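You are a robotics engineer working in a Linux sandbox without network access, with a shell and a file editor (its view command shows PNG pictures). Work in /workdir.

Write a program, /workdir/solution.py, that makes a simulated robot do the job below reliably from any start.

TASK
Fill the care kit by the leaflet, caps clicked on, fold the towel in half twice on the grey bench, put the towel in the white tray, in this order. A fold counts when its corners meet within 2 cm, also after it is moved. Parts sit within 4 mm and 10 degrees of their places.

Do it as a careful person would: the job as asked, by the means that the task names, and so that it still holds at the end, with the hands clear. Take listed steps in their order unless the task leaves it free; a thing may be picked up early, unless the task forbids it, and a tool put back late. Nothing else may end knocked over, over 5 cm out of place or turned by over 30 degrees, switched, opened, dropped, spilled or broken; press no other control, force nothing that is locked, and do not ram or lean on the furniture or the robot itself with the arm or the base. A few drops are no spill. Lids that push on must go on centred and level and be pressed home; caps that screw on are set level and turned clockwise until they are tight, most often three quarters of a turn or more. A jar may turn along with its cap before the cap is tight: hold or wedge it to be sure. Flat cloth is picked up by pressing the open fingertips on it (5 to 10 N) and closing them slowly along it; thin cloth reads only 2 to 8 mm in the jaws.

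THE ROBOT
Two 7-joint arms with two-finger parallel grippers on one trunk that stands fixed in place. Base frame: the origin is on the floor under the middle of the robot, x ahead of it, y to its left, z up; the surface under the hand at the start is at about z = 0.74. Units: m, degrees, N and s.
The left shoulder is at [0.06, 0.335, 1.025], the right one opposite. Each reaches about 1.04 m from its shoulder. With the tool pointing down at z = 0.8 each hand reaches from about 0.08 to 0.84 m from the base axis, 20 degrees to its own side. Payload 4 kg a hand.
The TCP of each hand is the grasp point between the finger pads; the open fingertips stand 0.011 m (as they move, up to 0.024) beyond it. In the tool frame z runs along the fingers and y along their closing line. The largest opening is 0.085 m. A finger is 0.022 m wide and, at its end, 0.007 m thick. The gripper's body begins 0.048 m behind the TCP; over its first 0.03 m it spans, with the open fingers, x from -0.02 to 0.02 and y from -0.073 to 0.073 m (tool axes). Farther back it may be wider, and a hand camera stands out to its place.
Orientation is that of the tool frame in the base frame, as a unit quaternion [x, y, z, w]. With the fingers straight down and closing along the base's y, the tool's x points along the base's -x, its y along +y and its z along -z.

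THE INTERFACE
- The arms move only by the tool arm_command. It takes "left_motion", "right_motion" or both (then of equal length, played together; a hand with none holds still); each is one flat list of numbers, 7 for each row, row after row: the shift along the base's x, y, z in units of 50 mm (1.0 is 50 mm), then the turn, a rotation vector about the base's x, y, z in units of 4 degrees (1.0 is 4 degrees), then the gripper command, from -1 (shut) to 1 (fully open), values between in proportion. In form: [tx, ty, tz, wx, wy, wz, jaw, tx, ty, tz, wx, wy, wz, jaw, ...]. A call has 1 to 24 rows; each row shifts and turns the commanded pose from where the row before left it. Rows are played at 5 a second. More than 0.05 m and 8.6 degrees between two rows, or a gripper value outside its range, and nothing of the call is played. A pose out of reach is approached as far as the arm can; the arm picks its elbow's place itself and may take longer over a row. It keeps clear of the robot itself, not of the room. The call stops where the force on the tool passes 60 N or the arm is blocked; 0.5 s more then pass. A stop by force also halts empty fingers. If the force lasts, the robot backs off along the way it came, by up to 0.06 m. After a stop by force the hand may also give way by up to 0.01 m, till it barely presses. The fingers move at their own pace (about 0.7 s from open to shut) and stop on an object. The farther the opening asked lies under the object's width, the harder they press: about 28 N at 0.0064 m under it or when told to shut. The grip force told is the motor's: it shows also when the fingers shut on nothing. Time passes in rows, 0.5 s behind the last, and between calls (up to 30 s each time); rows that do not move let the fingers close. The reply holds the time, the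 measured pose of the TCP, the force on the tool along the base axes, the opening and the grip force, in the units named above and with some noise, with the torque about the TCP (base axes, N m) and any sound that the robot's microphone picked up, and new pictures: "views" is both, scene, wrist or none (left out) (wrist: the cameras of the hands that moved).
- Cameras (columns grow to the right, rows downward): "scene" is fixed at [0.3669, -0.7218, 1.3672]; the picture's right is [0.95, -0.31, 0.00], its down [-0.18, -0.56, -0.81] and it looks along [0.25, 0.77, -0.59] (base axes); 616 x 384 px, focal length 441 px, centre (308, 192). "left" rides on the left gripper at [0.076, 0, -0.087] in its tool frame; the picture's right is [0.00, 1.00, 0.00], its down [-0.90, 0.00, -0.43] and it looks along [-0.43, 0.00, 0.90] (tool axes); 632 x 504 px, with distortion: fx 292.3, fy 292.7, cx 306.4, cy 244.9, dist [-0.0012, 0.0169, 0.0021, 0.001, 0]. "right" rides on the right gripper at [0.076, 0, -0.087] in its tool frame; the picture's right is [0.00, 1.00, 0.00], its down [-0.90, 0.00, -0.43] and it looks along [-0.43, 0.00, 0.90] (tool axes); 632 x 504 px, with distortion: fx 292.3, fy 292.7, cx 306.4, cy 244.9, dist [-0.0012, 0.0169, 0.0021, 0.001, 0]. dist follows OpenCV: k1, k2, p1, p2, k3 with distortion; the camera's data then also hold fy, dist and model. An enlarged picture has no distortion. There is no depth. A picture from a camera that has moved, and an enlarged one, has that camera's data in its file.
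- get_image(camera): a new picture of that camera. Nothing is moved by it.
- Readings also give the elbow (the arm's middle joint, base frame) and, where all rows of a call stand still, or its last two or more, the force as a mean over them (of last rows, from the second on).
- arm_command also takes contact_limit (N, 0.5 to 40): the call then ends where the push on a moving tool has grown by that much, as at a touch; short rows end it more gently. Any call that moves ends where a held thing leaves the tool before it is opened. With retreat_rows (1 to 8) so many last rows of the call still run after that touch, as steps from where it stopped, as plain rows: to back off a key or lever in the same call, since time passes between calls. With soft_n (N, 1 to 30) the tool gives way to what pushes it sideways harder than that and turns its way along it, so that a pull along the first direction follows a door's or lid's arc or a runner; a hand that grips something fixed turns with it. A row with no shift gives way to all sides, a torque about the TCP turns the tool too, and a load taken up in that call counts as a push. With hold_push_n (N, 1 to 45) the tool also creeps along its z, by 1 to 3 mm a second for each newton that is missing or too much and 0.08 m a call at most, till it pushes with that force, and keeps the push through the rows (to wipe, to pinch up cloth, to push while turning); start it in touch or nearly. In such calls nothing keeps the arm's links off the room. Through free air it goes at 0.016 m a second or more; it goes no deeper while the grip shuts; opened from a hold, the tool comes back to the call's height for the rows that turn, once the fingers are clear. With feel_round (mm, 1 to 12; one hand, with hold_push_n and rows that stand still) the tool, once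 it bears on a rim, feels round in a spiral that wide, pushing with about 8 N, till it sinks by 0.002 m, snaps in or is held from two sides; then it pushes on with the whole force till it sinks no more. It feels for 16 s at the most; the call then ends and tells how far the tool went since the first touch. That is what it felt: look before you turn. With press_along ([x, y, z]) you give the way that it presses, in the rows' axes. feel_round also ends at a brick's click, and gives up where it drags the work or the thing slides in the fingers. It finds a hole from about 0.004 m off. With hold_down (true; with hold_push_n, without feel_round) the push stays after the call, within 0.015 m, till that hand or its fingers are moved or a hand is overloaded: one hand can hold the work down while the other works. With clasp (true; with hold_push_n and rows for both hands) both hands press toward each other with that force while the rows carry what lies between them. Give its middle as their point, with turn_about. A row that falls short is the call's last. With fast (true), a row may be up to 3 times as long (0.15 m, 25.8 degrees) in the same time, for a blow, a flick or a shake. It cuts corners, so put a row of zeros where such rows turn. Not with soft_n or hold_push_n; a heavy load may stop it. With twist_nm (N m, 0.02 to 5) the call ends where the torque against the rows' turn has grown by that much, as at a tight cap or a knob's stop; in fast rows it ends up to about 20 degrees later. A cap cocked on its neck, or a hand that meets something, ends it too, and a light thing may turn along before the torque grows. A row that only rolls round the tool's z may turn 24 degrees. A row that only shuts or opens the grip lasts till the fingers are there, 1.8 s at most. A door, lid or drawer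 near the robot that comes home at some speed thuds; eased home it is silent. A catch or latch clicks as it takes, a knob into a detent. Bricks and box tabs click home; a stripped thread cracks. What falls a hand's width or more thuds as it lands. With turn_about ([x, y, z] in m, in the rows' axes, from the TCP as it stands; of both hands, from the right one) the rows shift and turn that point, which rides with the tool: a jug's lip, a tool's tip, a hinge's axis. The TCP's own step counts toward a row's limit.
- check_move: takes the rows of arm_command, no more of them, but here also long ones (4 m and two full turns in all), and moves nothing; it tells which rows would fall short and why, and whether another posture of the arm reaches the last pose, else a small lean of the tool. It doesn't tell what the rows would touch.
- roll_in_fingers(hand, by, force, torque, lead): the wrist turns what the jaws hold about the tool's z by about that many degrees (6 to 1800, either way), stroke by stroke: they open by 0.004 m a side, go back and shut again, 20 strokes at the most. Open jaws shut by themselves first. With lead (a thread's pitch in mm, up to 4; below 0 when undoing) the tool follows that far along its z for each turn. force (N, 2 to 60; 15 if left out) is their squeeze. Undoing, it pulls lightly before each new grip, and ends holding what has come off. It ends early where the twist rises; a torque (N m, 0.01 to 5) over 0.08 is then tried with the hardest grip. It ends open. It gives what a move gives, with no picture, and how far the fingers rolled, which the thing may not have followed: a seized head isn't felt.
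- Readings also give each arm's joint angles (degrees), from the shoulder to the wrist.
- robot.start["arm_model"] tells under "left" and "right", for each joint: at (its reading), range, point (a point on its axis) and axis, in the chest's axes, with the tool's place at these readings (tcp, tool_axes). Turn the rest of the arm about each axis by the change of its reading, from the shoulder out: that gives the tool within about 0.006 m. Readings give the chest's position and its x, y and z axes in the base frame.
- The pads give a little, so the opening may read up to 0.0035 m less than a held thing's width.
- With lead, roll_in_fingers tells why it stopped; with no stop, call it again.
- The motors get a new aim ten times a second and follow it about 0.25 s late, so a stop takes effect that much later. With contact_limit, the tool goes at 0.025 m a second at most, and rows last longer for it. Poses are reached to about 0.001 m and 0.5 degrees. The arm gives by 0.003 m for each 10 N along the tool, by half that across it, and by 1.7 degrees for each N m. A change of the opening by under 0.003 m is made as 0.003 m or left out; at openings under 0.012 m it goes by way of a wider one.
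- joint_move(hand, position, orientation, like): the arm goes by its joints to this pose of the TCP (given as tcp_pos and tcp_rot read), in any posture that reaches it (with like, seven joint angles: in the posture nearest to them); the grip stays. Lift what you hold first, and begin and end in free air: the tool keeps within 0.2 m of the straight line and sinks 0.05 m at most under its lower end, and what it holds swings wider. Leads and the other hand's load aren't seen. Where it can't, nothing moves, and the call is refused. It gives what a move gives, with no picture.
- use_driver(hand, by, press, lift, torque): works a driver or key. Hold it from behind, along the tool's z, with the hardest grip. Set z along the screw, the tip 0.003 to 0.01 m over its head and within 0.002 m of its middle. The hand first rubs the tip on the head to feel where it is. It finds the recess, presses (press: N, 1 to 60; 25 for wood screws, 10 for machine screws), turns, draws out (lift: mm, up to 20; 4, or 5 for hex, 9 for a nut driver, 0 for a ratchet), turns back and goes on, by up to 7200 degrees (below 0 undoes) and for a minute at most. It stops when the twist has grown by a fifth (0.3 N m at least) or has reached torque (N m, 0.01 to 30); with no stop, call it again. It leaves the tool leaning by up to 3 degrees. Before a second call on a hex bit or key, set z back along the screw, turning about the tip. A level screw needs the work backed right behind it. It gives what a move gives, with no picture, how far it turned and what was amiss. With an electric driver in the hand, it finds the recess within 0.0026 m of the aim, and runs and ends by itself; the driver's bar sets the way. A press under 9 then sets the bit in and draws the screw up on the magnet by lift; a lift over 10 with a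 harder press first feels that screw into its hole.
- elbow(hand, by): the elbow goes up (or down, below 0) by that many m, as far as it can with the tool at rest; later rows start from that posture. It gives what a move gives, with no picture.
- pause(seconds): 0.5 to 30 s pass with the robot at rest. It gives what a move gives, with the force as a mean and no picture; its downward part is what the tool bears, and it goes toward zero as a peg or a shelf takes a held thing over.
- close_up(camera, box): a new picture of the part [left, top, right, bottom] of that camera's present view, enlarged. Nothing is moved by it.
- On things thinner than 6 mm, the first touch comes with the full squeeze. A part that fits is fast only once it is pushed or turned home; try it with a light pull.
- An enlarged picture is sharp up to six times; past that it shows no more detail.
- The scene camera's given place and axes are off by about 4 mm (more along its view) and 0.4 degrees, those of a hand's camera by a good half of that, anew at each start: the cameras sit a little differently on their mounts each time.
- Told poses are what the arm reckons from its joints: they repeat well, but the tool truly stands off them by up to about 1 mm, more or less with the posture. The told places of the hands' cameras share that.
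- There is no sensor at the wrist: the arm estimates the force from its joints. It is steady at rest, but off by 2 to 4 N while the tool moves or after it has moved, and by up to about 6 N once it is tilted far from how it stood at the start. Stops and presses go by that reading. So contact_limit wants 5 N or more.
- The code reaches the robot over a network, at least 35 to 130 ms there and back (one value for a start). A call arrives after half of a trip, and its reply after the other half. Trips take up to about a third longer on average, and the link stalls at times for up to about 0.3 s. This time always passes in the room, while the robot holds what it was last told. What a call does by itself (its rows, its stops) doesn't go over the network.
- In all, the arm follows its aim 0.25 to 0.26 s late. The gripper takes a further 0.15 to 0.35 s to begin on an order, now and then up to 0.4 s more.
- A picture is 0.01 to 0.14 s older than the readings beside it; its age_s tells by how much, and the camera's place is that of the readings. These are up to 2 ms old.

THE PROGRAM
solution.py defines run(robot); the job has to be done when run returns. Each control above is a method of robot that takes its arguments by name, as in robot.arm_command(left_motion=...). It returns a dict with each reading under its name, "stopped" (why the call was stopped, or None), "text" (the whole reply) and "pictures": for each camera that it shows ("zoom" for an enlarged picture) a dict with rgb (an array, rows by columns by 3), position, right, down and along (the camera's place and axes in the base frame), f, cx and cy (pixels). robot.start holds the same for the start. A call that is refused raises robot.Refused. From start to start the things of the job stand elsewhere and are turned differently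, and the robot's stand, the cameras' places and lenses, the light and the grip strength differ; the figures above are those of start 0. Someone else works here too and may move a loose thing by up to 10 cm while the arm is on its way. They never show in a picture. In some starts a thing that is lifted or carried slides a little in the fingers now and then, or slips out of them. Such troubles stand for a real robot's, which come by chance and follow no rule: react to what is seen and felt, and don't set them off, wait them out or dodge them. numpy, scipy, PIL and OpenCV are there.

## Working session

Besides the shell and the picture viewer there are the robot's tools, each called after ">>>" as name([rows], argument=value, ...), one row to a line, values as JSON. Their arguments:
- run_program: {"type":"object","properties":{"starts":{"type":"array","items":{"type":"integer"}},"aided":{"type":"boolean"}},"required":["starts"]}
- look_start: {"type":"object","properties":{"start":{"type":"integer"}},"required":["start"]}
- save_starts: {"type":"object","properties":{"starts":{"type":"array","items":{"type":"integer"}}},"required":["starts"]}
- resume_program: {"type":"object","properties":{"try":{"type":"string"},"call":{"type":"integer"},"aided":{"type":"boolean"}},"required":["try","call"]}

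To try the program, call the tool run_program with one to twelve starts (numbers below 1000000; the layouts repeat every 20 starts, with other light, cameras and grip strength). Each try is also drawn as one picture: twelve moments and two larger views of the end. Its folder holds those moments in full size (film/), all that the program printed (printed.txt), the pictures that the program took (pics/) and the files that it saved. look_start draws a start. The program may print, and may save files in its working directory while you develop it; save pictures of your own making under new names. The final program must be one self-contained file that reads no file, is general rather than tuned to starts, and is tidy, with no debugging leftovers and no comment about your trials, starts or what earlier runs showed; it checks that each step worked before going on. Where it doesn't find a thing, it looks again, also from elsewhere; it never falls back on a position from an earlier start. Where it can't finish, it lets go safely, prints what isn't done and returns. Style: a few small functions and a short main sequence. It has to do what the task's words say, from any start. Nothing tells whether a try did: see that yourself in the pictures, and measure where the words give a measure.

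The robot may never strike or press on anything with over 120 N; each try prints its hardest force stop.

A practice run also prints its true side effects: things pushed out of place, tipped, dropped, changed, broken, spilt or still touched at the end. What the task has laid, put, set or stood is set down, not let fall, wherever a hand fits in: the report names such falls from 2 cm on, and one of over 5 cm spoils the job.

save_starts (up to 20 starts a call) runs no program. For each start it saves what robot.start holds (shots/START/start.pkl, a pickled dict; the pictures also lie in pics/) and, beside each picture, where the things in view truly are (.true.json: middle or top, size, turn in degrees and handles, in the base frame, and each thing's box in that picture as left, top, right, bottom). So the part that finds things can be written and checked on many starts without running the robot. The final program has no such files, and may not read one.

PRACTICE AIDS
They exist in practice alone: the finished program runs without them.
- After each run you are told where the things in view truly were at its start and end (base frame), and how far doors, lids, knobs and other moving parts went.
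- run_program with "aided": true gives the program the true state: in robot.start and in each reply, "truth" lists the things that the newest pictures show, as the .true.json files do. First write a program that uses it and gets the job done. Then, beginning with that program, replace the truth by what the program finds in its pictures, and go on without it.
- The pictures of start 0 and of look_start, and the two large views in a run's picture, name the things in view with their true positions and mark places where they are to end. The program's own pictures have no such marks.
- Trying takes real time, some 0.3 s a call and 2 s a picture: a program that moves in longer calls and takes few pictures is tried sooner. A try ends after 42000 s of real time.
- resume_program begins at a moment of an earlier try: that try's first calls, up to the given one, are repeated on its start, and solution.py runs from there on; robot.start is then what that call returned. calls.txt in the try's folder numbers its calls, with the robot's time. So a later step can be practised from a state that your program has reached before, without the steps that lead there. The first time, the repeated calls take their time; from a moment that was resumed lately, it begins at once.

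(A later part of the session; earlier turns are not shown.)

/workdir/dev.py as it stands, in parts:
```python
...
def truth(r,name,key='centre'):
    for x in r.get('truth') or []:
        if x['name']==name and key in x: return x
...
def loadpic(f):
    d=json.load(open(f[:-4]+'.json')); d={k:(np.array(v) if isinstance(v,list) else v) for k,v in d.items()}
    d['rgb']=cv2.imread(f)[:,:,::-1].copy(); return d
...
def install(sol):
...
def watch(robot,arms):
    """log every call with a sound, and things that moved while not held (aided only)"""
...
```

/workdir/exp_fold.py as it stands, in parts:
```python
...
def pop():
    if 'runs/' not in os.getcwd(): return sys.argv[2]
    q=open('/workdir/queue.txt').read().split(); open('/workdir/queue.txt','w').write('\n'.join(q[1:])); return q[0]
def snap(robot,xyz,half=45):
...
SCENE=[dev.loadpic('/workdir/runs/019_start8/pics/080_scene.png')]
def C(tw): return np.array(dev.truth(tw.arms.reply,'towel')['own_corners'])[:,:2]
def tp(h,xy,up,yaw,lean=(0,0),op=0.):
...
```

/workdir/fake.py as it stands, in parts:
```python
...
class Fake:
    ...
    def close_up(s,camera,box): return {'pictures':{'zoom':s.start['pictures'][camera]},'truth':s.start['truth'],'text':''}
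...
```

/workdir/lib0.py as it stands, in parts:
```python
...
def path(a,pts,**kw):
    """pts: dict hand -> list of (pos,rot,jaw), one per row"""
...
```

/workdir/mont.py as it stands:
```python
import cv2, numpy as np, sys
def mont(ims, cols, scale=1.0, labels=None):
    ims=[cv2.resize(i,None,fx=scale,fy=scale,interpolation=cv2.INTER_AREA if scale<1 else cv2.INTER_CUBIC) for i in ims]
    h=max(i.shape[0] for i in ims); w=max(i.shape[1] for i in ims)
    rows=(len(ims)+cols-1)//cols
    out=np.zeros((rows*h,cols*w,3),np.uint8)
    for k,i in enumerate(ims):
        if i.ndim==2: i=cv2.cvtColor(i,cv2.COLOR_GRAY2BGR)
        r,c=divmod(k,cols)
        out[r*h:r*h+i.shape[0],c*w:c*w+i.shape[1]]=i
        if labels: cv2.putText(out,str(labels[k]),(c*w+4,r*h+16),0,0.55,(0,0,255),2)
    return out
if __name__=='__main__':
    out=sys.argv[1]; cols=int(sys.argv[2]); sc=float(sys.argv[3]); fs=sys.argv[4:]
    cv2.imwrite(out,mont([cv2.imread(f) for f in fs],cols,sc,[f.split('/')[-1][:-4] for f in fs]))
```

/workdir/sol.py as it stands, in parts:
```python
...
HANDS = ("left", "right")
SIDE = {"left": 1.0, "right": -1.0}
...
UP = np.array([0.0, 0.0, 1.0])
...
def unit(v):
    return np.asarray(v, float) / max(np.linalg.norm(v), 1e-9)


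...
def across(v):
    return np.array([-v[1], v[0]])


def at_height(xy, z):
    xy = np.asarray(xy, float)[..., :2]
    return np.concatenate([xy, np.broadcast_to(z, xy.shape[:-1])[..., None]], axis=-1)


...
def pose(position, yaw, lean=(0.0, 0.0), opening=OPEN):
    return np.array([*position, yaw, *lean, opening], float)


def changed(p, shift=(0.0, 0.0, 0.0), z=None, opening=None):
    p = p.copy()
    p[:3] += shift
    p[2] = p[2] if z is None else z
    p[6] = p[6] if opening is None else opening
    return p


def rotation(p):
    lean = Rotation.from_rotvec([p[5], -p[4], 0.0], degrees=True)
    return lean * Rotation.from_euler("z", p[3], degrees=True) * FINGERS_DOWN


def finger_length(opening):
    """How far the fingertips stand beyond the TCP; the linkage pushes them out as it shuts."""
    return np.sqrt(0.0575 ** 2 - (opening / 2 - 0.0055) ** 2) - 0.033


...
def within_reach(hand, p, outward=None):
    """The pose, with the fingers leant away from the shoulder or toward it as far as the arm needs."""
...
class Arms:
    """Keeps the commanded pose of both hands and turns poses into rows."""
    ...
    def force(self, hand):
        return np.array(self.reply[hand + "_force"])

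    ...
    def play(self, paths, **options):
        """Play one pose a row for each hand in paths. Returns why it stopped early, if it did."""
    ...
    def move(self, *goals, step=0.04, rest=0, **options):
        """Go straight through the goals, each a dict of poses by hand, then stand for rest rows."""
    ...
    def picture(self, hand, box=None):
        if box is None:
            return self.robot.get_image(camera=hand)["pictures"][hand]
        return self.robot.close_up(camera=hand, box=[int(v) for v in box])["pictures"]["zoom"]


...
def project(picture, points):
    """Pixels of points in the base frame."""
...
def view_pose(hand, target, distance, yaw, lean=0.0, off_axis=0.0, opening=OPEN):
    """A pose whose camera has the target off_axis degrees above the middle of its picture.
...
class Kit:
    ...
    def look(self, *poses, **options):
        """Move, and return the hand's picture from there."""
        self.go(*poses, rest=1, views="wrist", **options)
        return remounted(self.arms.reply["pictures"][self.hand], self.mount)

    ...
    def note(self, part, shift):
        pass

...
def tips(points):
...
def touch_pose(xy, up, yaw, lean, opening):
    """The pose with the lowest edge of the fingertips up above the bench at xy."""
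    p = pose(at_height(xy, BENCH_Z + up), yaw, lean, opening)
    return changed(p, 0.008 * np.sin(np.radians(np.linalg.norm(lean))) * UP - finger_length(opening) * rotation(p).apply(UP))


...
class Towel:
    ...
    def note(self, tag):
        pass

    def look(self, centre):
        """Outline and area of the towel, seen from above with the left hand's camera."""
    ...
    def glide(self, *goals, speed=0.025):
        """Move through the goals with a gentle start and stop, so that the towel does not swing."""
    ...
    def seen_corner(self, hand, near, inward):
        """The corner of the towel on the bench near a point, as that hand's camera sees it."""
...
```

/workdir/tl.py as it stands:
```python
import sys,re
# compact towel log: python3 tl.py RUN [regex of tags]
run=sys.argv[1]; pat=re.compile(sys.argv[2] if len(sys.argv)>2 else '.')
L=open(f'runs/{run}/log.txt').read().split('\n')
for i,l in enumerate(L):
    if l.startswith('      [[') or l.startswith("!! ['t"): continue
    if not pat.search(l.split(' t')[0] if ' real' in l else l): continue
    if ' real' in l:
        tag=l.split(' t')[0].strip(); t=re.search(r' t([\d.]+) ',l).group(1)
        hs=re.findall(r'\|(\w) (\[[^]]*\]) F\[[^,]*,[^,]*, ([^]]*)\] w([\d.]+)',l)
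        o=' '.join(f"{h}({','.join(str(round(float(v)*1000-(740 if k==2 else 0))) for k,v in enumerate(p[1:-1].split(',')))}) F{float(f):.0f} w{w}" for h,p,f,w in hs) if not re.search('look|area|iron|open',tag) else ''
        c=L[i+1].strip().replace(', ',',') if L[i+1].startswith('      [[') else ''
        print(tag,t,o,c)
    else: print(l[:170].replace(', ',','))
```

View /workdir/viz/a.png

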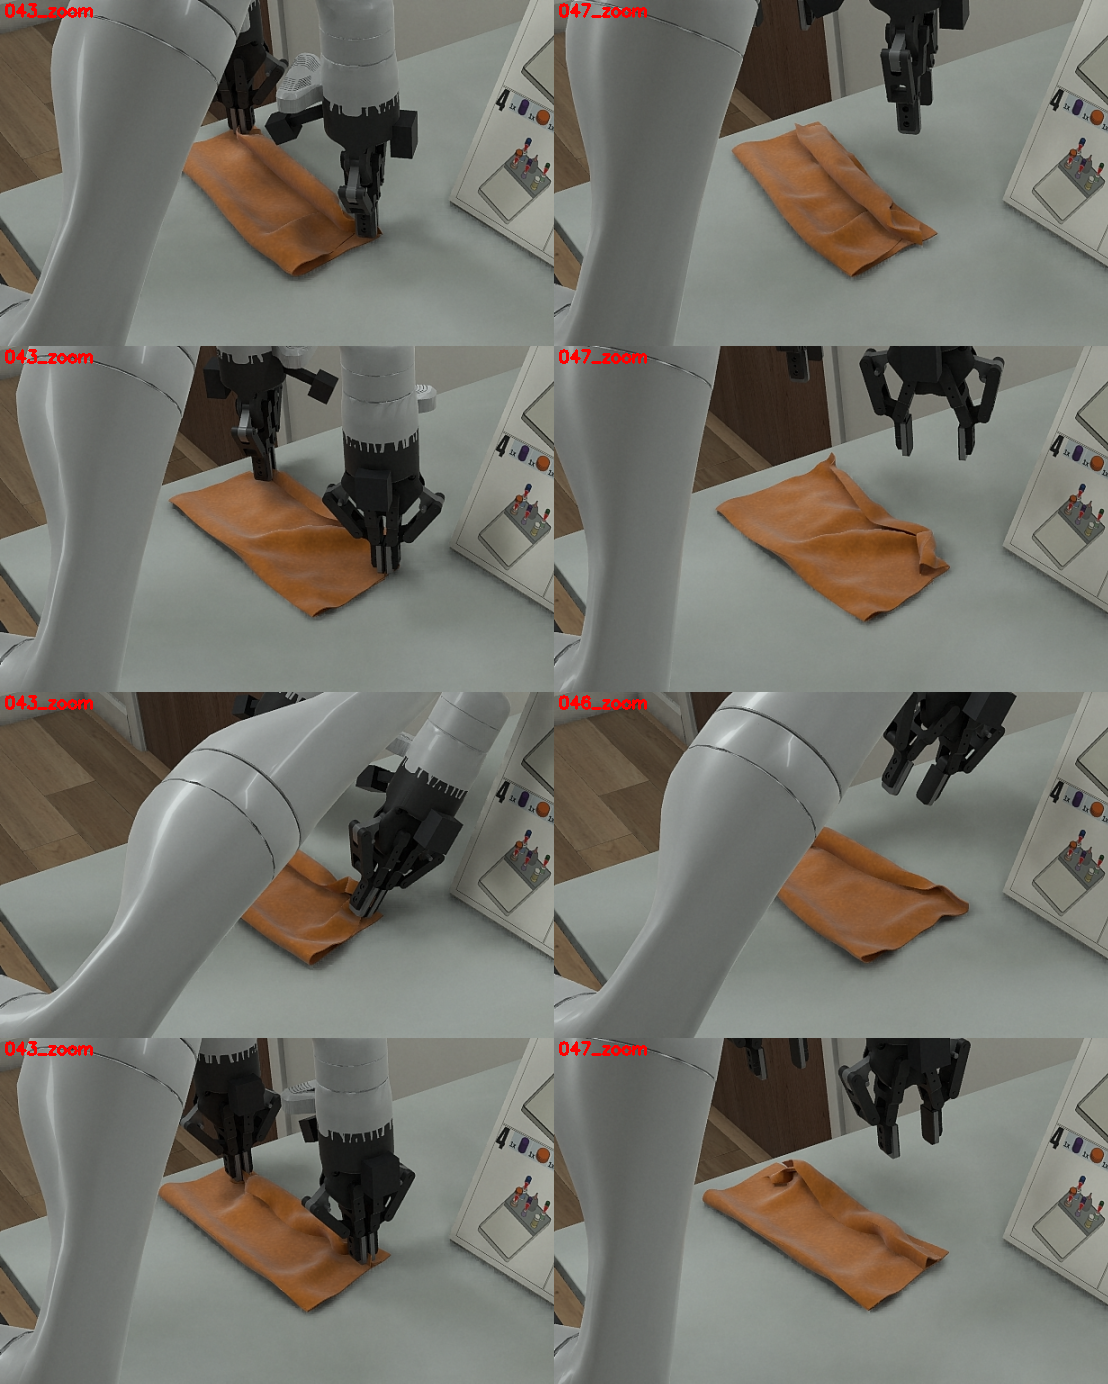

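```bash
cd /workdir
cat > exp_fold2.py <<'E'
import sys; sys.path.insert(0,'/workdir')
import sol, dev, os
from sol import *
dev.install(sol)
def pop():
    if 'runs/' not in os.getcwd(): return sys.argv[2]
    q=open('/workdir/queue.txt').read().split(); open('/workdir/queue.txt','w').write('\n'.join(q[1:])); return q[0]
def C(tw): return np.array(dev.truth(tw.arms.reply,'towel')['own_corners'])[:,:2]
def tp(h,xy,up,yaw,lean=(0,0),op=0.):
    p=within_reach(h,touch_pose(xy,up,yaw,np.array(lean,float),op)); return touch_pose(xy,up,yaw,p[4:6],op)
def jaws(tw,specs,a,b,n=7):
    arms=tw.arms; paths={}
    for h,(inw,sh) in specs.items():
        p=arms.pose[h]; op=a+(b-a)*np.clip(np.arange(-1,n+2)/n,0,1); side=rotation(p).apply([1,0,0])
        paths[h]=[changed(p,at_height(np.array(inw)*sh*(a-last)/2,finger_length(last)-finger_length(a))+0.0006*(k%2)*side,opening=now) for k,(last,now) in enumerate(zip(op,op[1:]))]
    arms.play(paths)
def grab(tw,S,Y,L,inw,bite,F,sh,th):
    arms=tw.arms
    P={h:tp(h,S[h],th-0.001-0.0003*F,Y[h],L[h],bite) for h in S}
    arms.move({h:within_reach(h,changed(p,0.16*UP-0.03*at_height(unit(L[h]),0.)*(np.linalg.norm(L[h])>5))) for h,p in P.items()},{h:changed(p,0.05*UP) for h,p in P.items()},step=0.05,rest=2)
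    free={h:arms.force(h)[2] for h in P}
    arms.move({h:changed(p,0.015*UP) for h,p in P.items()},P,step=0.02,rest=2); tw.note('down')
    arms.move({h:changed(p,np.clip((arms.force(h)[2]-free[h]-F)*0.0003,-0.003,0.006)*UP) for h,p in P.items()})
    jaws(tw,{h:(inw,sh) for h in S},bite,0.); tw.note('shut')
def fold(tw,tips,on,edge,bottom,Y,lean,depth,bite,up,wide,land):
    arms=tw.arms; ax=unit(tips['left']-tips['right']); ax=across(on)*np.sign(across(on)@ax); d={h:unit(on+SIDE[h]*ax) for h in HANDS}
    L={h:-lean*d[h] for h in HANDS}; S={h:tips[h]-depth*d[h] for h in HANDS}
    grab(tw,S,Y,L,on,bite,7,0,0.)
    span=np.linalg.norm(S['left']-S['right'])
    def at(c,z,s): return {h:tp(h,c+SIDE[h]*ax*s/2,z,Y[h],L[h]) for h in HANDS}
    tw.glide({h:changed(p,0.05*UP) for h,p in arms.pose.items()},at(edge+on*0.03,0.32,span-0.006),speed=0.04); tw.note('lifted')
    arms.move(at(edge+on*0.03,0.32,span+0.08),step=0.005,contact_limit=5)
    ends=[p[:3]+finger_length(0.0)*rotation(p).apply(UP) for p in arms.pose.values()]; span=np.linalg.norm(ends[0]-ends[1])-0.004; dev.log('span',round(span,3))
    tw.glide(at(edge+on*0.03,0.30,span),at(edge-on*0.15,0.15,span),speed=0.02); tw.note('half')
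    for back,z in((0.05,0.05),(0.0,up)):
        c=C(tw); E={h:bottom(c,h)-land*d[h]-back*on for h in HANDS}; m=(E['left']+E['right'])/2; v=E['left']-E['right']; v*=min(1,span/np.linalg.norm(v))
        tw.glide({h:tp(h,m+SIDE[h]*v/2,z,Y[h],L[h]) for h in HANDS},speed=0.015); tw.note('back')
    for h in HANDS: arms.picture(h)
    jaws(tw,{h:(on,0) for h in HANDS},0.,wide,5)
    arms.move({h:changed(arms.pose[h],0.04*UP) for h in HANDS},step=0.02); tw.note('off')
    for h in HANDS: arms.picture(h)
    arms.move({h:within_reach(h,changed(arms.pose[h],0.12*UP+0.04*at_height(d[h],0.))) for h in HANDS},step=0.04)
def run(robot):
  try:
    arms=Arms(robot); dev.watch(robot,arms); tw=Towel(arms,[0.39,0.11]); v=pop(); dev.log(v); tw.note('start')
    depth,bite,up,wide,land=[float(a)/1000 for a in v.split(',')]; X=np.array([1.,0]); Y=np.array([0,1.]); c=C(tw)
    far=np.argsort(c[:,0])[2:]; near=np.argsort(c[:,0])[:2]; far=far[np.argsort(-c[far,1])]; near=near[np.argsort(-c[near,1])]
    top=dict(zip(HANDS,far)); bot=dict(zip(HANDS,near)); y=c[:,1].mean()
    fold(tw,{h:c[top[h]] for h in HANDS},X,np.array([0.53,y]),lambda c,h:c[bot[h]],{'left':225,'right':135},0,depth,bite,up,wide,land)
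    pts,area=tw.look([0.46,y]); tw.note('fold1'); c=C(tw)
    M=pts[np.argmax(pts@[-1,-1])]; P=(c[top['right']]+c[bot['right']])/2; dev.log('M',M.round(3))
    def bottom(c,h):
        Q=(c[top['left']]+c[bot['left']])/2
        return Q if h=='right' else tw.seen_corner('left',Q-[0.145,0],unit([1,1]))
    fold(tw,{'left':M,'right':P},-Y,np.array([0.47,y-0.13]),bottom,{'left':45,'right':135},14,depth+0.004,bite+0.008,up+0.006,wide,land+0.004)
    pts,area=tw.look([0.46,y-0.05]); tw.note('fold2')
  except robot.Refused as e: dev.log('REFUSED',e)
E
cp exp_fold2.py solution.py; for v in 18,60,8,50,18; do python3 fake.py 8 $v 2>&1 | tail -1; done; echo 18,60,8,50,18 18,60,8,50,18 > queue.txt
```

```text
calls 27 t 66.7
```

>>> resume_program(try="019_start8", call=23, aided=true)

```text
start 8: the program ran to its end; ended at 150 s after 37 calls; force stops 0; side effects: none; picture: runs/028_start8/film.png
truly, at the start (base frame, m): white tray middle [0.346, -0.428, 0.751], turned -10.0 degrees; lens mist bottle middle [0.406, -0.434, 0.781], turned -10.0 degrees; black dust blower middle [0.293, -0.417, 0.79], turned -10.0 degrees; anti-fog dropper middle [0.277, -0.475, 0.774], turned -10.0 degrees; seal grease pot middle [0.336, -0.485, 0.761], turned -10.0 degrees; purple lens brush middle [0.395, -0.495, 0.773], turned -10.0 degrees; yellow swab tube middle [0.353, -0.425, 0.775], turned -10.0 degrees; blue mist cap middle [0.261, -0.529, 0.756], turned -10.0 degrees; green dropper cap middle [0.393, -0.552, 0.754], turned -10.0 degrees; orange grease lid middle [0.308, -0.537, 0.749], turned -10.0 degrees; purple brush cap middle [0.354, -0.545, 0.757], turned -10.0 degrees; towel middle [0.402, 0.022, 0.769], its own corners [[0.505, -0.005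, 0.744], [0.477, 0.084, 0.741], [0.321, 0.021, 0.742], [0.375, -0.054, 0.741]], 29% lying open; grey bench top [0.598, -0.336, 0.74], turned 90.0 degrees; white tray top [0.336, -0.482, 0.744], turned -10.0 degrees; care kit leaflet middle [0.722, -0.206, 0.873], turned -85.0 degrees
truly, at the end (base frame, m): white tray middle [0.346, -0.428, 0.751], turned -10.0 degrees; lens mist bottle middle [0.406, -0.434, 0.781], turned -10.0 degrees; black dust blower middle [0.293, -0.417, 0.79], turned -10.0 degrees; anti-fog dropper middle [0.277, -0.475, 0.774], turned -10.0 degrees; seal grease pot middle [0.336, -0.485, 0.761], turned -10.0 degrees; purple lens brush middle [0.395, -0.495, 0.773], turned -10.0 degrees; yellow swab tube middle [0.353, -0.425, 0.775], turned -10.0 degrees; blue mist cap middle [0.261, -0.529, 0.756], turned -10.0 degrees; green dropper cap middle [0.393, -0.552, 0.754], turned -10.0 degrees; orange grease lid middle [0.308, -0.537, 0.749], turned -10.0 degrees; purple brush cap middle [0.354, -0.545, 0.757], turned -10.0 degrees; towel middle [0.421, 0.124, 0.749], its own corners [[0.465, 0.253, 0.743], [0.453, 0.25, 0.748], [0.536, 0.011, 0.753], [0.521, 0.023, 0.743]], 47% lying open; grey bench top [0.598, -0.336, 0.74], turned 90.0 degrees; white tray top [0.336, -0.482, 0.744], turned -10.0 degrees; care kit leaflet middle [0.722, -0.206, 0.873], turned -85.0 degrees
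```

```bash
cd /workdir; for r in 028; do python3 tl.py ${r}_start8 | grep -v -E '^(start|open)'; done; ls runs/028_start8/pics | grep png | tail -14 | tr '\n' ' '
```

```text
18,60,8,50,18
down 72.1 l(507,233,19) F9 w62.1 r(513,0,20) F6 w61.3 [[521,250,1],[238,264,2],[243,-34,3],[526,-13,1]] 0.94 0.758
shut 81.4 l(508,233,25) F10 w1.9 r(513,-1,25) F8 w2.7 [[538,249,13],[255,262,2],[253,-39,1],[523,-10,5]] 0.85 0.77
lifted 84.5 l(559,230,343) F-1 w1.9 r(560,1,344) F-2 w2.7 [[590,246,332],[535,260,87],[563,1,53],[570,-8,323]] 0.16 1.087
span 0.238
half 90.6 l(380,236,174) F-0 w1.9 r(382,-5,174) F1 w2.7 [[411,251,162],[445,248,8],[512,13,13],[391,-15,154]] 0.41 0.918
back 94.4 l(383,236,74) F0 w1.9 r(450,24,74) F2 w2.7 [[414,252,62],[443,250,8],[512,13,13],[460,15,53]] 0.45 0.818
back 96.6 l(432,238,32) F0 w1.9 r(500,24,32) F1 w2.7 [[462,254,20],[454,249,9],[533,9,13],[510,15,12]] 0.46 0.787
off 101.6 l(431,239,70) F-1 w50.5 r(500,24,70) F1 w50.8 [[466,251,2],[454,249,8],[533,9,13],[518,22,3]] 0.46 0.786
fold1 106.6 l(399,117,352) F-0 w85.3 r(461,-267,281) F0 w85.3 [[466,251,2],[454,249,8],[533,9,13],[518,22,3]] 0.46 0.786
M [ 0.393 -0.032]
!! fell short {'left': [0.406,-0.019,0.805,45.0,9.899,9.899,0.068],'right': [0.513,0.028,0.805,135.0,-9.899,9.899,0.068]}
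down 115.2 l(406,-20,19) F6 w68.3 r(513,29,19) F6 w69.1 [[465,252,3],[454,249,8],[533,9,13],[518,21,3]] 0.47 0.785
!! stopped in row 2 (left hand): the held thing left the tool; the commanded pose is now the measured one {'left': [0.406,-0.019,0.762,45.0,9.899,9.899,0.0],'right
shut 117.9 l(406,-21,22) F4 w54.3 r(514,29,22) F3 w58.3 [[465,253,2],[453,250,8],[535,12,14],[521,24,3]] 0.46 0.786
!! fell short {'left': [0.413,-0.049,1.085,45.0,9.899,9.899,0.0],'right': [0.527,-0.049,1.085,135.0,-9.899,9.899,0.0]}
lifted 123.9 l(408,-30,166) F2 w0.0 r(520,-3,182) F-0 w0.0 [[465,253,3],[453,250,8],[536,11,13],[521,23,3]] 0.47 0.786
!! fell short {'left': [0.37,-0.049,1.085,45.0,9.899,9.899,0.0],'right': [0.57,-0.049,1.085,135.0,-9.899,9.899,0.0]}
span 0.116
!! fell short {'left': [0.408,0.131,0.915,45.0,9.899,9.899,0.0],'right': [0.532,0.131,0.915,135.0,-9.899,9.899,0.0]}
half 126.6 l(403,-33,194) F-1 w0.0 r(528,-12,213) F-0 w0.0 [[465,253,3],[453,250,8],[536,11,13],[521,23,3]] 0.47 0.786
   corner left []
back 134.4 l(328,312,76) F-0 w0.0 r(445,310,76) F-0 w0.0 [[465,253,3],[453,250,8],[536,11,13],[521,23,3]] 0.47 0.786
   corner left []
back 137.0 l(327,262,40) F1 w0.0 r(447,262,41) F2 w0.0 [[465,253,3],[453,250,8],[536,11,13],[521,23,3]] 0.47 0.786
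off 143.4 l(327,262,77) F1 w50.0 r(447,262,77) F-0 w50.0 [[465,253,3],[453,250,8],[536,11,13],[521,23,3]] 0.47 0.786
fold2 150.0 l(400,65,354) F-0 w83.2 r(459,-315,279) F2 w85.3 [[465,253,3],[453,250,8],[536,11,13],[521,23,3]] 0.47 0.786
047_left.png 048_right.png 051_left.png 053_right.png 055_left.png 055_right.png 066_left.png 070_left.png 072_left.png 073_right.png 077_left.png 078_right.png 080_left.png 080_right.png 
```

```bash
cd /workdir && cd runs/028_start8/pics && python3 /workdir/mont.py /workdir/viz/a.png 3 0.75 047_left.png 051_left.png 055_left.png 048_right.png 053_right.png 055_right.png; cd ..; python3 - <<'E'
import json
for l in open('joints.jsonl'):
    d=json.loads(l)
    if 107<d['t']<125: print(d['t'],d['rows'],d['text'][0][:230],[ (d[h]['j'],d[h]['e']) for h in('left','right') if h in d])
E
```

```text
111.6 23 t: 111.6 [([56.3, 28.7, 1.9, 90.1, 13.6, 62.8, 55.3], [0.1768, 0.165, 1.394]), ([36.8, 42.7, 20.1, 68.5, -25.0, 77.6, -49.6], [0.2928, -0.1631, 1.3329])]
115.2 12 t: 115.2 [([54.1, 47.3, 0.5, 95.7, 20.9, 41.0, 64.7], [0.2459, 0.0822, 1.3099]), ([39.6, 56.7, 16.9, 73.9, -32.7, 59.2, -55.4], [0.3348, -0.1099, 1.2539])]
116.0 1 t: 116.0 [([54.1, 47.3, 0.5, 95.7, 20.8, 41.0, 64.8], [0.2459, 0.0822, 1.3099]), ([39.5, 56.7, 16.9, 73.8, -32.7, 59.3, -55.4], [0.3361, -0.1099, 1.2539])]
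117.9 9 t: 117.9 [([53.9, 47.0, 0.1, 95.5, 20.7, 41.6, 65.2], [0.2461, 0.0848, 1.312]), ([39.6, 56.7, 17.1, 73.3, -32.4, 60.0, -55.9], [0.3351, -0.109, 1.2542])]
123.9 12 t: 123.9 [([94.3, 62.7, 89.3, 88.4, -51.7, 81.3, 128.1], [0.043, -0.047, 1.2119]), ([38.0, 43.9, 20.3, 67.6, -27.5, 78.0, -59.8], [0.2938, -0.154, 1.327])]
```

View /workdir/viz/a.png

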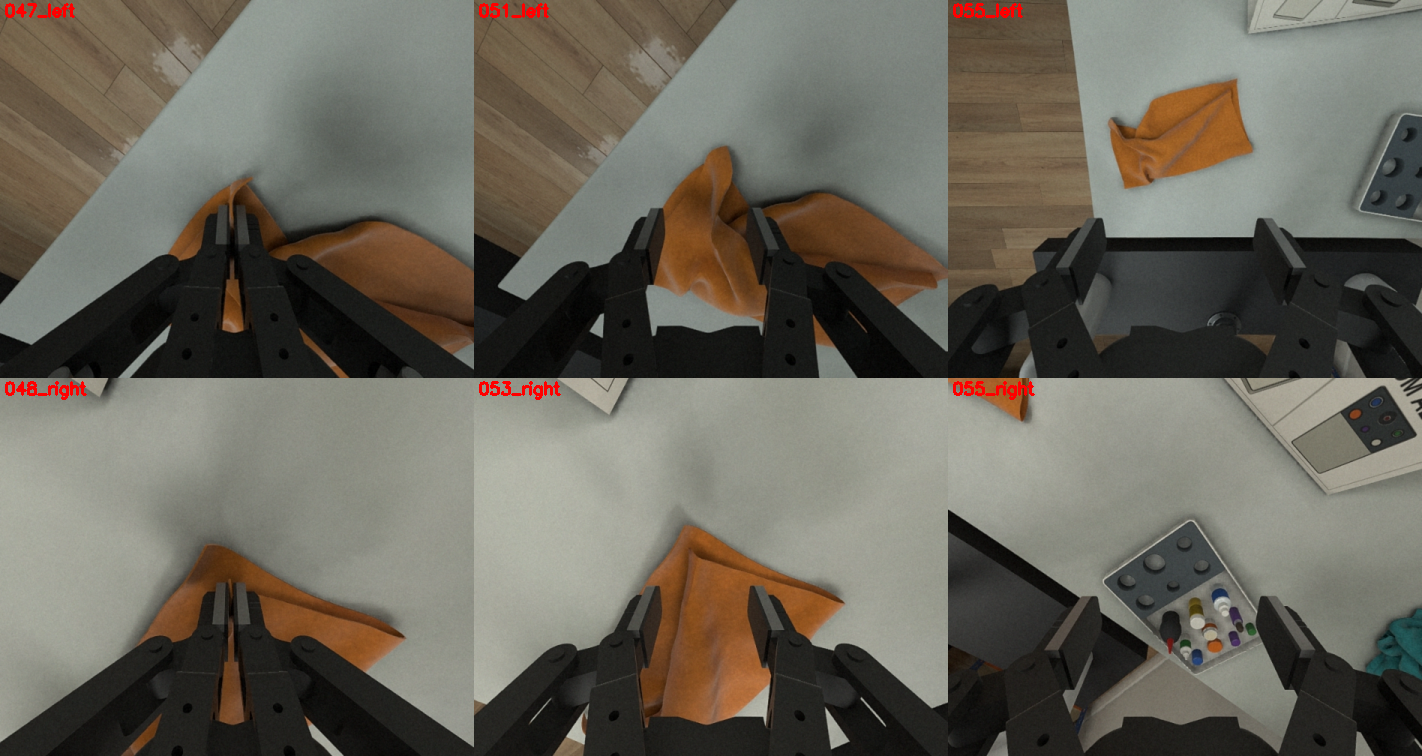

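```bash
cd /workdir
cat > exp_pat.py <<'E'
import sys; sys.path.insert(0,'/workdir')
from exp_fold2 import *
def run(robot):
  try:
    arms=Arms(robot); dev.watch(robot,arms); tw=Towel(arms,[0.39,0.11]); tw.note('start'); c=C(tw); X=np.array([1.,0]); Y=np.array([0,1.])
    tip={'left':c[1],'right':c[2]}; yaw={'left':250,'right':200}
    def shots():
        arms.move({'left':within_reach('left',view_pose('left',at_height(tip['left']+[0.02,-0.02],0.745),0.17,270,-15,14)),'right':within_reach('right',view_pose('right',at_height(tip['right']+[0.02,0.02],0.745),0.17,130,-15,14))},step=0.05,rest=1,views='wrist')
    shots()
    for k,(a,b) in enumerate(((0.012,0.012),(0.035,0.012),(0.025,0.04))):
        P={h:tp(h,tip[h]+a*X-SIDE[h]*b*Y,-0.003,yaw[h]) for h in HANDS}
        arms.move({h:changed(p,0.04*UP) for h,p in P.items()},step=0.04,rest=2); arms.move({h:changed(p,0.015*UP) for h,p in P.items()},P,step=0.015,rest=3); tw.note('pat')
        arms.move({h:changed(p,0.04*UP) for h,p in P.items()},step=0.02); tw.note('off')
    shots(); c=C(tw)
    d={h:unit(X+SIDE[h]*Y) for h in HANDS}; YY={'left':225,'right':135}; L={h:(0,0) for h in HANDS}; S={'left':c[0]-0.018*d['left'],'right':c[3]-0.018*d['right']}
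    grab(tw,S,YY,L,X,0.06,7,0,0.)
    tw.glide({h:changed(p,0.05*UP) for h,p in arms.pose.items()},{h:tp(h,S[h]*[0,1]+[0.5,0],0.34,YY[h]) for h in HANDS},speed=0.04); tw.note('lifted')
    snap(robot,[0.5,0.16,0.9],95)
  except robot.Refused as e: dev.log('REFUSED',e)
SCENE=dev.loadpic('/workdir/runs/019_start1/pics/000_scene.png')
def snap(robot,xyz,half=45):
    u=project(SCENE,np.array(xyz)); robot.close_up(camera='scene',box=[int(u[0]-half*1.6),max(int(u[1]-half),0),int(u[0]+half*1.6),int(u[1]+half)])
E
cp exp_pat.py solution.py; python3 fake.py 1 x | tail -1
```

```text
calls 17 t 34.5
```

>>> resume_program(try="019_start1", call=32, aided=true)

```text
start 1: the program ran to its end; ended at 122 s after 17 calls; force stops 0; side effects: dry towel is still touched; picture: runs/029_start1/film.png
truly, at the start (base frame, m): white tray middle [0.536, -0.372, 0.751], turned 1.0 degrees; lens mist bottle middle [0.596, -0.367, 0.781], turned 1.0 degrees; black dust blower middle [0.482, -0.37, 0.79], turned 1.0 degrees; anti-fog dropper middle [0.477, -0.431, 0.774], turned 1.0 degrees; seal grease pot middle [0.537, -0.43, 0.761], turned 1.0 degrees; purple lens brush middle [0.597, -0.429, 0.773], turned 1.0 degrees; yellow swab tube middle [0.543, -0.368, 0.775], turned 1.0 degrees; blue mist cap middle [0.471, -0.487, 0.756], turned 0.0 degrees; green dropper cap middle [0.605, -0.485, 0.754], turned 0.0 degrees; orange grease lid middle [0.518, -0.486, 0.749], turned 0.0 degrees; purple brush cap middle [0.565, -0.486, 0.757], turned 0.0 degrees; towel middle [0.494, 0.056, 0.768], its own corners [[0.596, 0.022, 0.742], [0.56, 0.118, 0.741], [0.413, 0.06, 0.742], [0.461, -0.016, 0.741]], 29% lying open; grey bench top [0.648, -0.286, 0.74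], turned 90.0 degrees; white tray top [0.536, -0.427, 0.744], turned 1.0 degrees; care kit leaflet middle [0.771, -0.203, 0.873], turned -91.0 degrees
truly, at the end (base frame, m): white tray middle [0.536, -0.372, 0.751], turned 1.0 degrees; lens mist bottle middle [0.596, -0.367, 0.781], turned 1.0 degrees; black dust blower middle [0.482, -0.37, 0.79], turned 1.0 degrees; anti-fog dropper middle [0.477, -0.431, 0.774], turned 1.0 degrees; seal grease pot middle [0.537, -0.43, 0.761], turned 1.0 degrees; purple lens brush middle [0.597, -0.429, 0.773], turned 1.0 degrees; yellow swab tube middle [0.543, -0.368, 0.775], turned 1.0 degrees; blue mist cap middle [0.471, -0.487, 0.756], turned 0.0 degrees; green dropper cap middle [0.605, -0.485, 0.754], turned 0.0 degrees; orange grease lid middle [0.518, -0.486, 0.749], turned 0.0 degrees; purple brush cap middle [0.565, -0.486, 0.757], turned 0.0 degrees; towel middle [0.483, 0.168, 0.973], its own corners [[0.502, 0.31, 1.083], [0.478, 0.329, 0.852], [0.522, 0.037, 0.828], [0.496, 0.044, 1.103]], 18% lying open; grey bench top [0.648, -0.286, 0.74], turned 90.0 degrees; white tray top [0.536, -0.427, 0.744], turned 1.0 degrees
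```

```bash
cd /workdir; python3 tl.py 029_start1; cd runs/029_start1/pics; python3 /workdir/mont.py /workdir/viz/a.png 3 0.75 $(ls *.png | tail -5)
```

```text
start 89.3 l(443,106,351) F-1 w83.6 r(442,-251,278) F-0 w83.1 [[599,319,4],[308,304,1],[325,16,16],[590,34,2]] 0.96 0.756
pat 97.9 l(320,294,25) F19 w0.0 r(337,30,26) F8 w0.0 [[599,319,4],[304,304,1],[322,11,1],[590,34,2]] 0.97 0.756
off 98.9 l(321,293,62) F-1 w0.0 r(336,28,61) F-2 w0.0 [[599,319,4],[305,304,1],[321,10,10],[590,34,2]] 0.97 0.756
pat 101.8 l(344,294,25) F12 w0.0 r(360,29,26) F8 w0.0 [[599,319,4],[305,305,1],[322,9,11],[590,34,2]] 0.97 0.756
off 102.8 l(343,293,62) F-1 w0.0 r(360,28,61) F-1 w0.0 [[599,319,4],[305,304,1],[320,10,10],[590,34,2]] 0.98 0.756
pat 105.7 l(334,266,25) F15 w0.0 r(350,57,25) F8 w0.0 [[599,319,4],[304,305,1],[321,14,16],[590,34,2]] 0.98 0.756
off 106.7 l(334,265,62) F-0 w0.0 r(350,56,62) F-2 w0.0 [[599,319,4],[304,305,1],[319,10,11],[590,34,2]] 0.98 0.756
down 114.5 l(586,308,19) F6 w60.4 r(578,48,20) F5 w60.4 [[599,319,4],[304,305,1],[319,10,11],[598,36,3]] 0.98 0.753
shut 119.3 l(586,309,24) F7 w2.7 r(578,48,26) F6 w10.0 [[589,312,2],[314,298,1],[338,0,9],[575,45,24]] 0.87 0.765
lifted 122.3 l(499,308,365) F-1 w2.7 r(499,47,365) F-1 w10.0 [[502,310,343],[479,328,112],[517,36,88],[496,44,363]] 0.18 1.103
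```

View /workdir/viz/a.png

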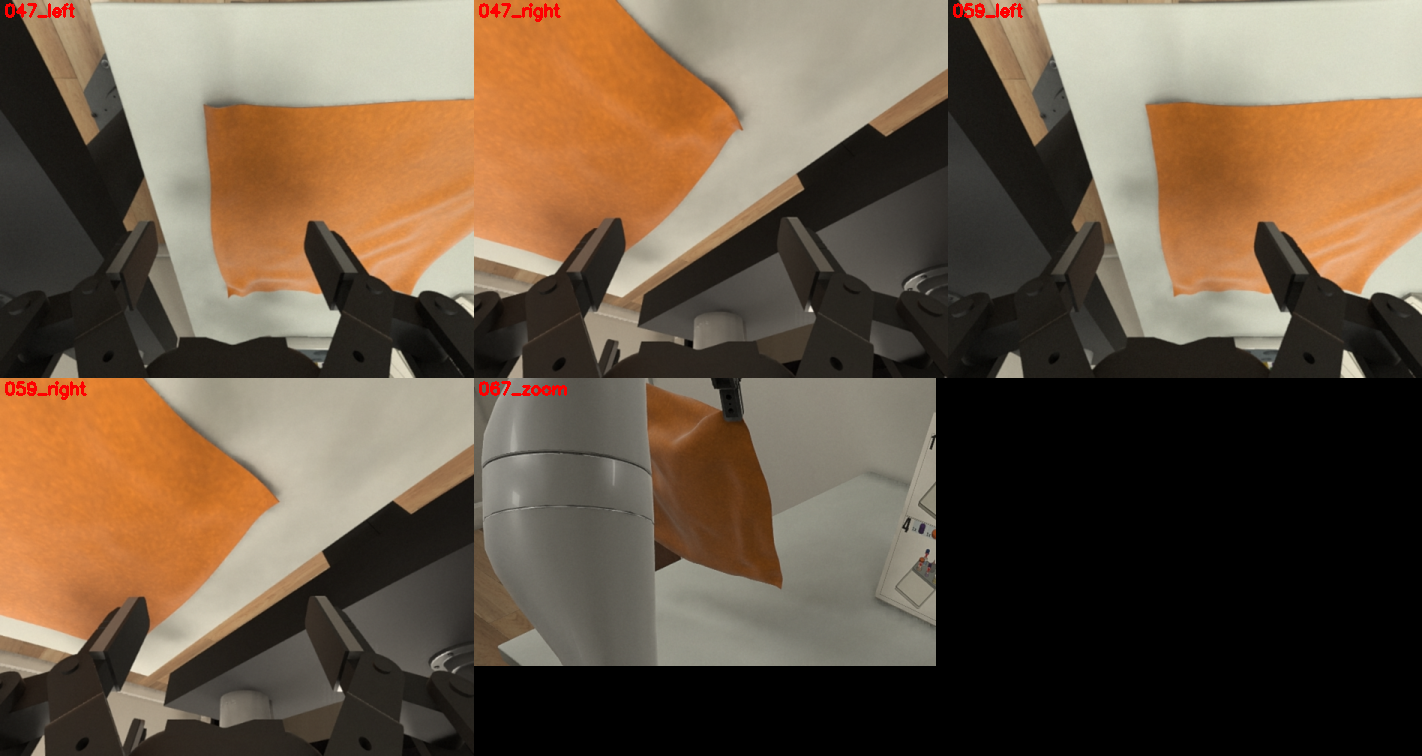

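```bash
cd /workdir
tail -4 runs/029_start1/calls.txt; cat > exp_lay.py <<'E'
import sys; sys.path.insert(0,'/workdir')
from exp_fold2 import *
def run(robot):
  try:
    arms=Arms(robot); dev.watch(robot,arms); tw=Towel(arms,[0.39,0.11]); v=pop(); dev.log(v); X=np.array([1.,0]); Y=np.array([0,1.]); on=X
    for h in HANDS: arms.pose[h][6]=0.
    YY={'left':225,'right':135}; d={h:unit(X+SIDE[h]*Y) for h in HANDS}; bot={'left':1,'right':2}
    c0=(arms.pose['left'][:2]+arms.pose['right'][:2])/2; c0[0]=0.56; span=0.261
    def at(c,z,s): return {h:tp(h,c+SIDE[h]*Y*s/2,z,YY[h]) for h in HANDS}
    tw.glide(at(c0,0.32,span),speed=0.02)
    arms.move(at(c0,0.32,span+0.08),step=0.005,contact_limit=5)
    span=np.linalg.norm(arms.pose['left'][:2]-arms.pose['right'][:2])-0.004; dev.log('span',round(span,3))
    arms.move(at(c0,0.28,span),step=0.02,rest=4); tw.note('hung')
    if v=='fast':
        G=[at(c0-a*on,z,span) for a,z in((0.09,0.255),(0.16,0.19),(0.18,0.145),(0.18,0.135))]
        arms.play({h:[g[h] for g in G] for h in HANDS},fast=True)
    else:
        tw.glide(at(c0-0.12*on,0.24,span),at(c0-0.18*on,0.135,span),speed=0.02)
    tw.note('half')
    for angles in((75,60,45),(30,15),(3,)):
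        c=C(tw); G=[]
        for a in angles:
            E={h:c[bot[h]]-0.018*on-0.003*SIDE[h]*Y-0.128*(1-np.cos(np.radians(a)))*on for h in HANDS}; m=(E['left']+E['right'])/2; w=E['left']-E['right']; w*=min(1,span/np.linalg.norm(w))
            G.append({h:tp(h,m+SIDE[h]*w/2,0.003+0.125*np.sin(np.radians(a)),YY[h]) for h in HANDS})
        tw.glide(*G,speed=0.02); tw.note('back')
    jaws(tw,{h:(on,0) for h in HANDS},0.,0.05,3)
    arms.move({h:changed(arms.pose[h],0.04*UP) for h in HANDS},step=0.02,views='wrist'); tw.note('off')
    tw.look([0.46,0.17])
  except robot.Refused as e: dev.log('REFUSED',e)
E
cp exp_lay.py solution.py; python3 fake.py 1 fast | tail -1; echo fast slow > queue.txt
```

```text
46 115.3 s arm_command
47 119.3 s arm_command
48 122.3 s arm_command
49 122.3 s close_up
calls 12 t 28.4
```

>>> resume_program(try="029_start1", call=48, aided=true)

```text
start 1: the program ran to its end; ended at 143 s after 10 calls; force stops 0; side effects: none; picture: runs/030_start1/film.png
truly, at the start (base frame, m): white tray middle [0.536, -0.372, 0.751], turned 1.0 degrees; lens mist bottle middle [0.596, -0.367, 0.781], turned 1.0 degrees; black dust blower middle [0.482, -0.37, 0.79], turned 1.0 degrees; anti-fog dropper middle [0.477, -0.431, 0.774], turned 1.0 degrees; seal grease pot middle [0.537, -0.43, 0.761], turned 1.0 degrees; purple lens brush middle [0.597, -0.429, 0.773], turned 1.0 degrees; yellow swab tube middle [0.543, -0.368, 0.775], turned 1.0 degrees; blue mist cap middle [0.471, -0.487, 0.756], turned 0.0 degrees; green dropper cap middle [0.605, -0.485, 0.754], turned 0.0 degrees; orange grease lid middle [0.518, -0.486, 0.749], turned 0.0 degrees; purple brush cap middle [0.565, -0.486, 0.757], turned 0.0 degrees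; towel middle [0.494, 0.056, 0.768], its own corners [[0.596, 0.022, 0.742], [0.56, 0.118, 0.741], [0.413, 0.06, 0.742], [0.461, -0.016, 0.741]], 29% lying open; grey bench top [0.648, -0.286, 0.74], turned 90.0 degrees; white tray top [0.536, -0.427, 0.744], turned 1.0 degrees; care kit leaflet middle [0.771, -0.203, 0.873], turned -91.0 degrees
truly, at the end (base frame, m): white tray middle [0.536, -0.372, 0.751], turned 1.0 degrees; lens mist bottle middle [0.596, -0.367, 0.781], turned 1.0 degrees; black dust blower middle [0.482, -0.37, 0.79], turned 1.0 degrees; anti-fog dropper middle [0.477, -0.431, 0.774], turned 1.0 degrees; seal grease pot middle [0.537, -0.43, 0.761], turned 1.0 degrees; purple lens brush middle [0.597, -0.429, 0.773], turned 1.0 degrees; yellow swab tube middle [0.543, -0.368, 0.775], turned 1.0 degrees; blue mist cap middle [0.471, -0.487, 0.756], turned 0.0 degrees; green dropper cap middle [0.605, -0.485, 0.754], turned 0.0 degrees; orange grease lid middle [0.518, -0.486, 0.749], turned 0.0 degrees; purple brush cap middle [0.565, -0.486, 0.757], turned 0.0 degrees; towel middle [0.385, 0.168, 0.747], its own corners [[0.397, 0.322, 0.742], [0.421, 0.327, 0.75], [0.458, 0.031, 0.741], [0.461, 0.042, 0.766]], 45% lying open; grey bench top [0.648, -0.286, 0.74], turned 90.0 degrees; white tray top [0.536, -0.427, 0.744], turned 1.0 degrees; care kit leaflet middle [0.771, -0.203, 0.873], turned -91.0 degrees
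```

>>> resume_program(try="029_start1", call=48, aided=true)

```text
start 1: the program ran to its end; ended at 144 s after 10 calls; force stops 0; side effects: none; picture: runs/031_start1/film.png
truly, at the start (base frame, m): white tray middle [0.536, -0.372, 0.751], turned 1.0 degrees; lens mist bottle middle [0.596, -0.367, 0.781], turned 1.0 degrees; black dust blower middle [0.482, -0.37, 0.79], turned 1.0 degrees; anti-fog dropper middle [0.477, -0.431, 0.774], turned 1.0 degrees; seal grease pot middle [0.537, -0.43, 0.761], turned 1.0 degrees; purple lens brush middle [0.597, -0.429, 0.773], turned 1.0 degrees; yellow swab tube middle [0.543, -0.368, 0.775], turned 1.0 degrees; blue mist cap middle [0.471, -0.487, 0.756], turned 0.0 degrees; green dropper cap middle [0.605, -0.485, 0.754], turned 0.0 degrees; orange grease lid middle [0.518, -0.486, 0.749], turned 0.0 degrees; purple brush cap middle [0.565, -0.486, 0.757], turned 0.0 degrees; towel middle [0.494, 0.056, 0.768], its own corners [[0.596, 0.022, 0.742], [0.56, 0.118, 0.741], [0.413, 0.06, 0.742], [0.461, -0.016, 0.741]], 29% lying open; grey bench top [0.648, -0.286, 0.74], turned 90.0 degrees; white tray top [0.536, -0.427, 0.744], turned 1.0 degrees; care kit leaflet middle [0.771, -0.203, 0.873], turned -91.0 degrees
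truly, at the end (base frame, m): white tray middle [0.536, -0.372, 0.751], turned 1.0 degrees; lens mist bottle middle [0.596, -0.367, 0.781], turned 1.0 degrees; black dust blower middle [0.482, -0.37, 0.79], turned 1.0 degrees; anti-fog dropper middle [0.477, -0.431, 0.774], turned 1.0 degrees; seal grease pot middle [0.537, -0.43, 0.761], turned 1.0 degrees; purple lens brush middle [0.597, -0.429, 0.773], turned 1.0 degrees; yellow swab tube middle [0.543, -0.368, 0.775], turned 1.0 degrees; blue mist cap middle [0.471, -0.487, 0.756], turned 0.0 degrees; green dropper cap middle [0.605, -0.485, 0.754], turned 0.0 degrees; orange grease lid middle [0.518, -0.486, 0.749], turned 0.0 degrees; purple brush cap middle [0.565, -0.486, 0.757], turned 0.0 degrees; towel middle [0.4, 0.172, 0.746], its own corners [[0.399, 0.32, 0.743], [0.425, 0.332, 0.749], [0.48, 0.042, 0.741], [0.484, 0.056, 0.766]], 45% lying open; grey bench top [0.648, -0.286, 0.74], turned 90.0 degrees; white tray top [0.536, -0.427, 0.744], turned 1.0 degrees; care kit leaflet middle [0.771, -0.203, 0.873], turned -91.0 degrees
```

```bash
cd /workdir; python3 tl.py 030_start1; python3 tl.py 031_start1; python3 mont.py viz/a.png 3 0.7 $(for r in 030 031; do ls runs/${r}_start1/pics/*.png | tail -4 | head -3; done)
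```

```text
fast
span 0.275
hung 127.7 l(560,316,305) F0 w2.7 r(560,40,304) F-2 w10.0 [[563,318,282],[532,329,50],[563,35,25],[557,37,302]] 0.13 1.042
half 129.6 l(380,316,159) F0 w2.7 r(380,40,159) F-1 w10.0 [[382,318,137],[412,330,10],[474,40,1],[377,36,157]] 0.4 0.897
back 132.4 l(359,320,116) F0 w2.7 r(416,52,116) F-1 w10.0 [[361,323,94],[416,335,10],[469,43,1],[414,48,114]] 0.46 0.854
back 134.4 l(395,324,61) F1 w2.7 r(445,54,60) F0 w10.0 [[397,327,39],[416,335,10],[469,43,1],[443,51,58]] 0.45 0.798
back 136.0 l(399,324,34) F0 w2.7 r(450,54,34) F-0 w10.0 [[401,327,12],[417,332,10],[465,38,1],[447,51,33]] 0.44 0.773
off 139.6 l(399,325,72) F-1 w49.6 r(449,54,71) F-2 w50.0 [[397,322,2],[421,327,10],[458,31,1],[461,42,26]] 0.45 0.773
slow
span 0.275
hung 127.7 l(560,316,305) F0 w2.7 r(560,40,304) F-2 w10.0 [[563,318,282],[532,329,50],[563,35,25],[557,37,302]] 0.13 1.042
half 131.4 l(380,316,160) F2 w2.7 r(380,40,159) F-1 w10.0 [[383,319,138],[418,330,10],[484,41,1],[377,37,158]] 0.41 0.898
back 134.2 l(364,320,115) F1 w2.7 r(427,52,116) F-1 w10.0 [[367,323,93],[423,334,10],[479,43,1],[424,49,114]] 0.47 0.854
back 136.2 l(402,324,60) F1 w2.7 r(455,54,60) F-1 w10.0 [[404,326,38],[423,334,10],[480,43,1],[453,51,58]] 0.45 0.798
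back 137.8 l(407,324,35) F1 w2.7 r(460,54,34) F-1 w10.0 [[409,326,13],[424,333,10],[481,42,1],[458,51,32]] 0.45 0.772
off 141.4 l(406,325,72) F-1 w49.6 r(461,53,71) F-2 w50.0 [[399,320,3],[425,332,9],[480,42,1],[484,56,26]] 0.45 0.773
```

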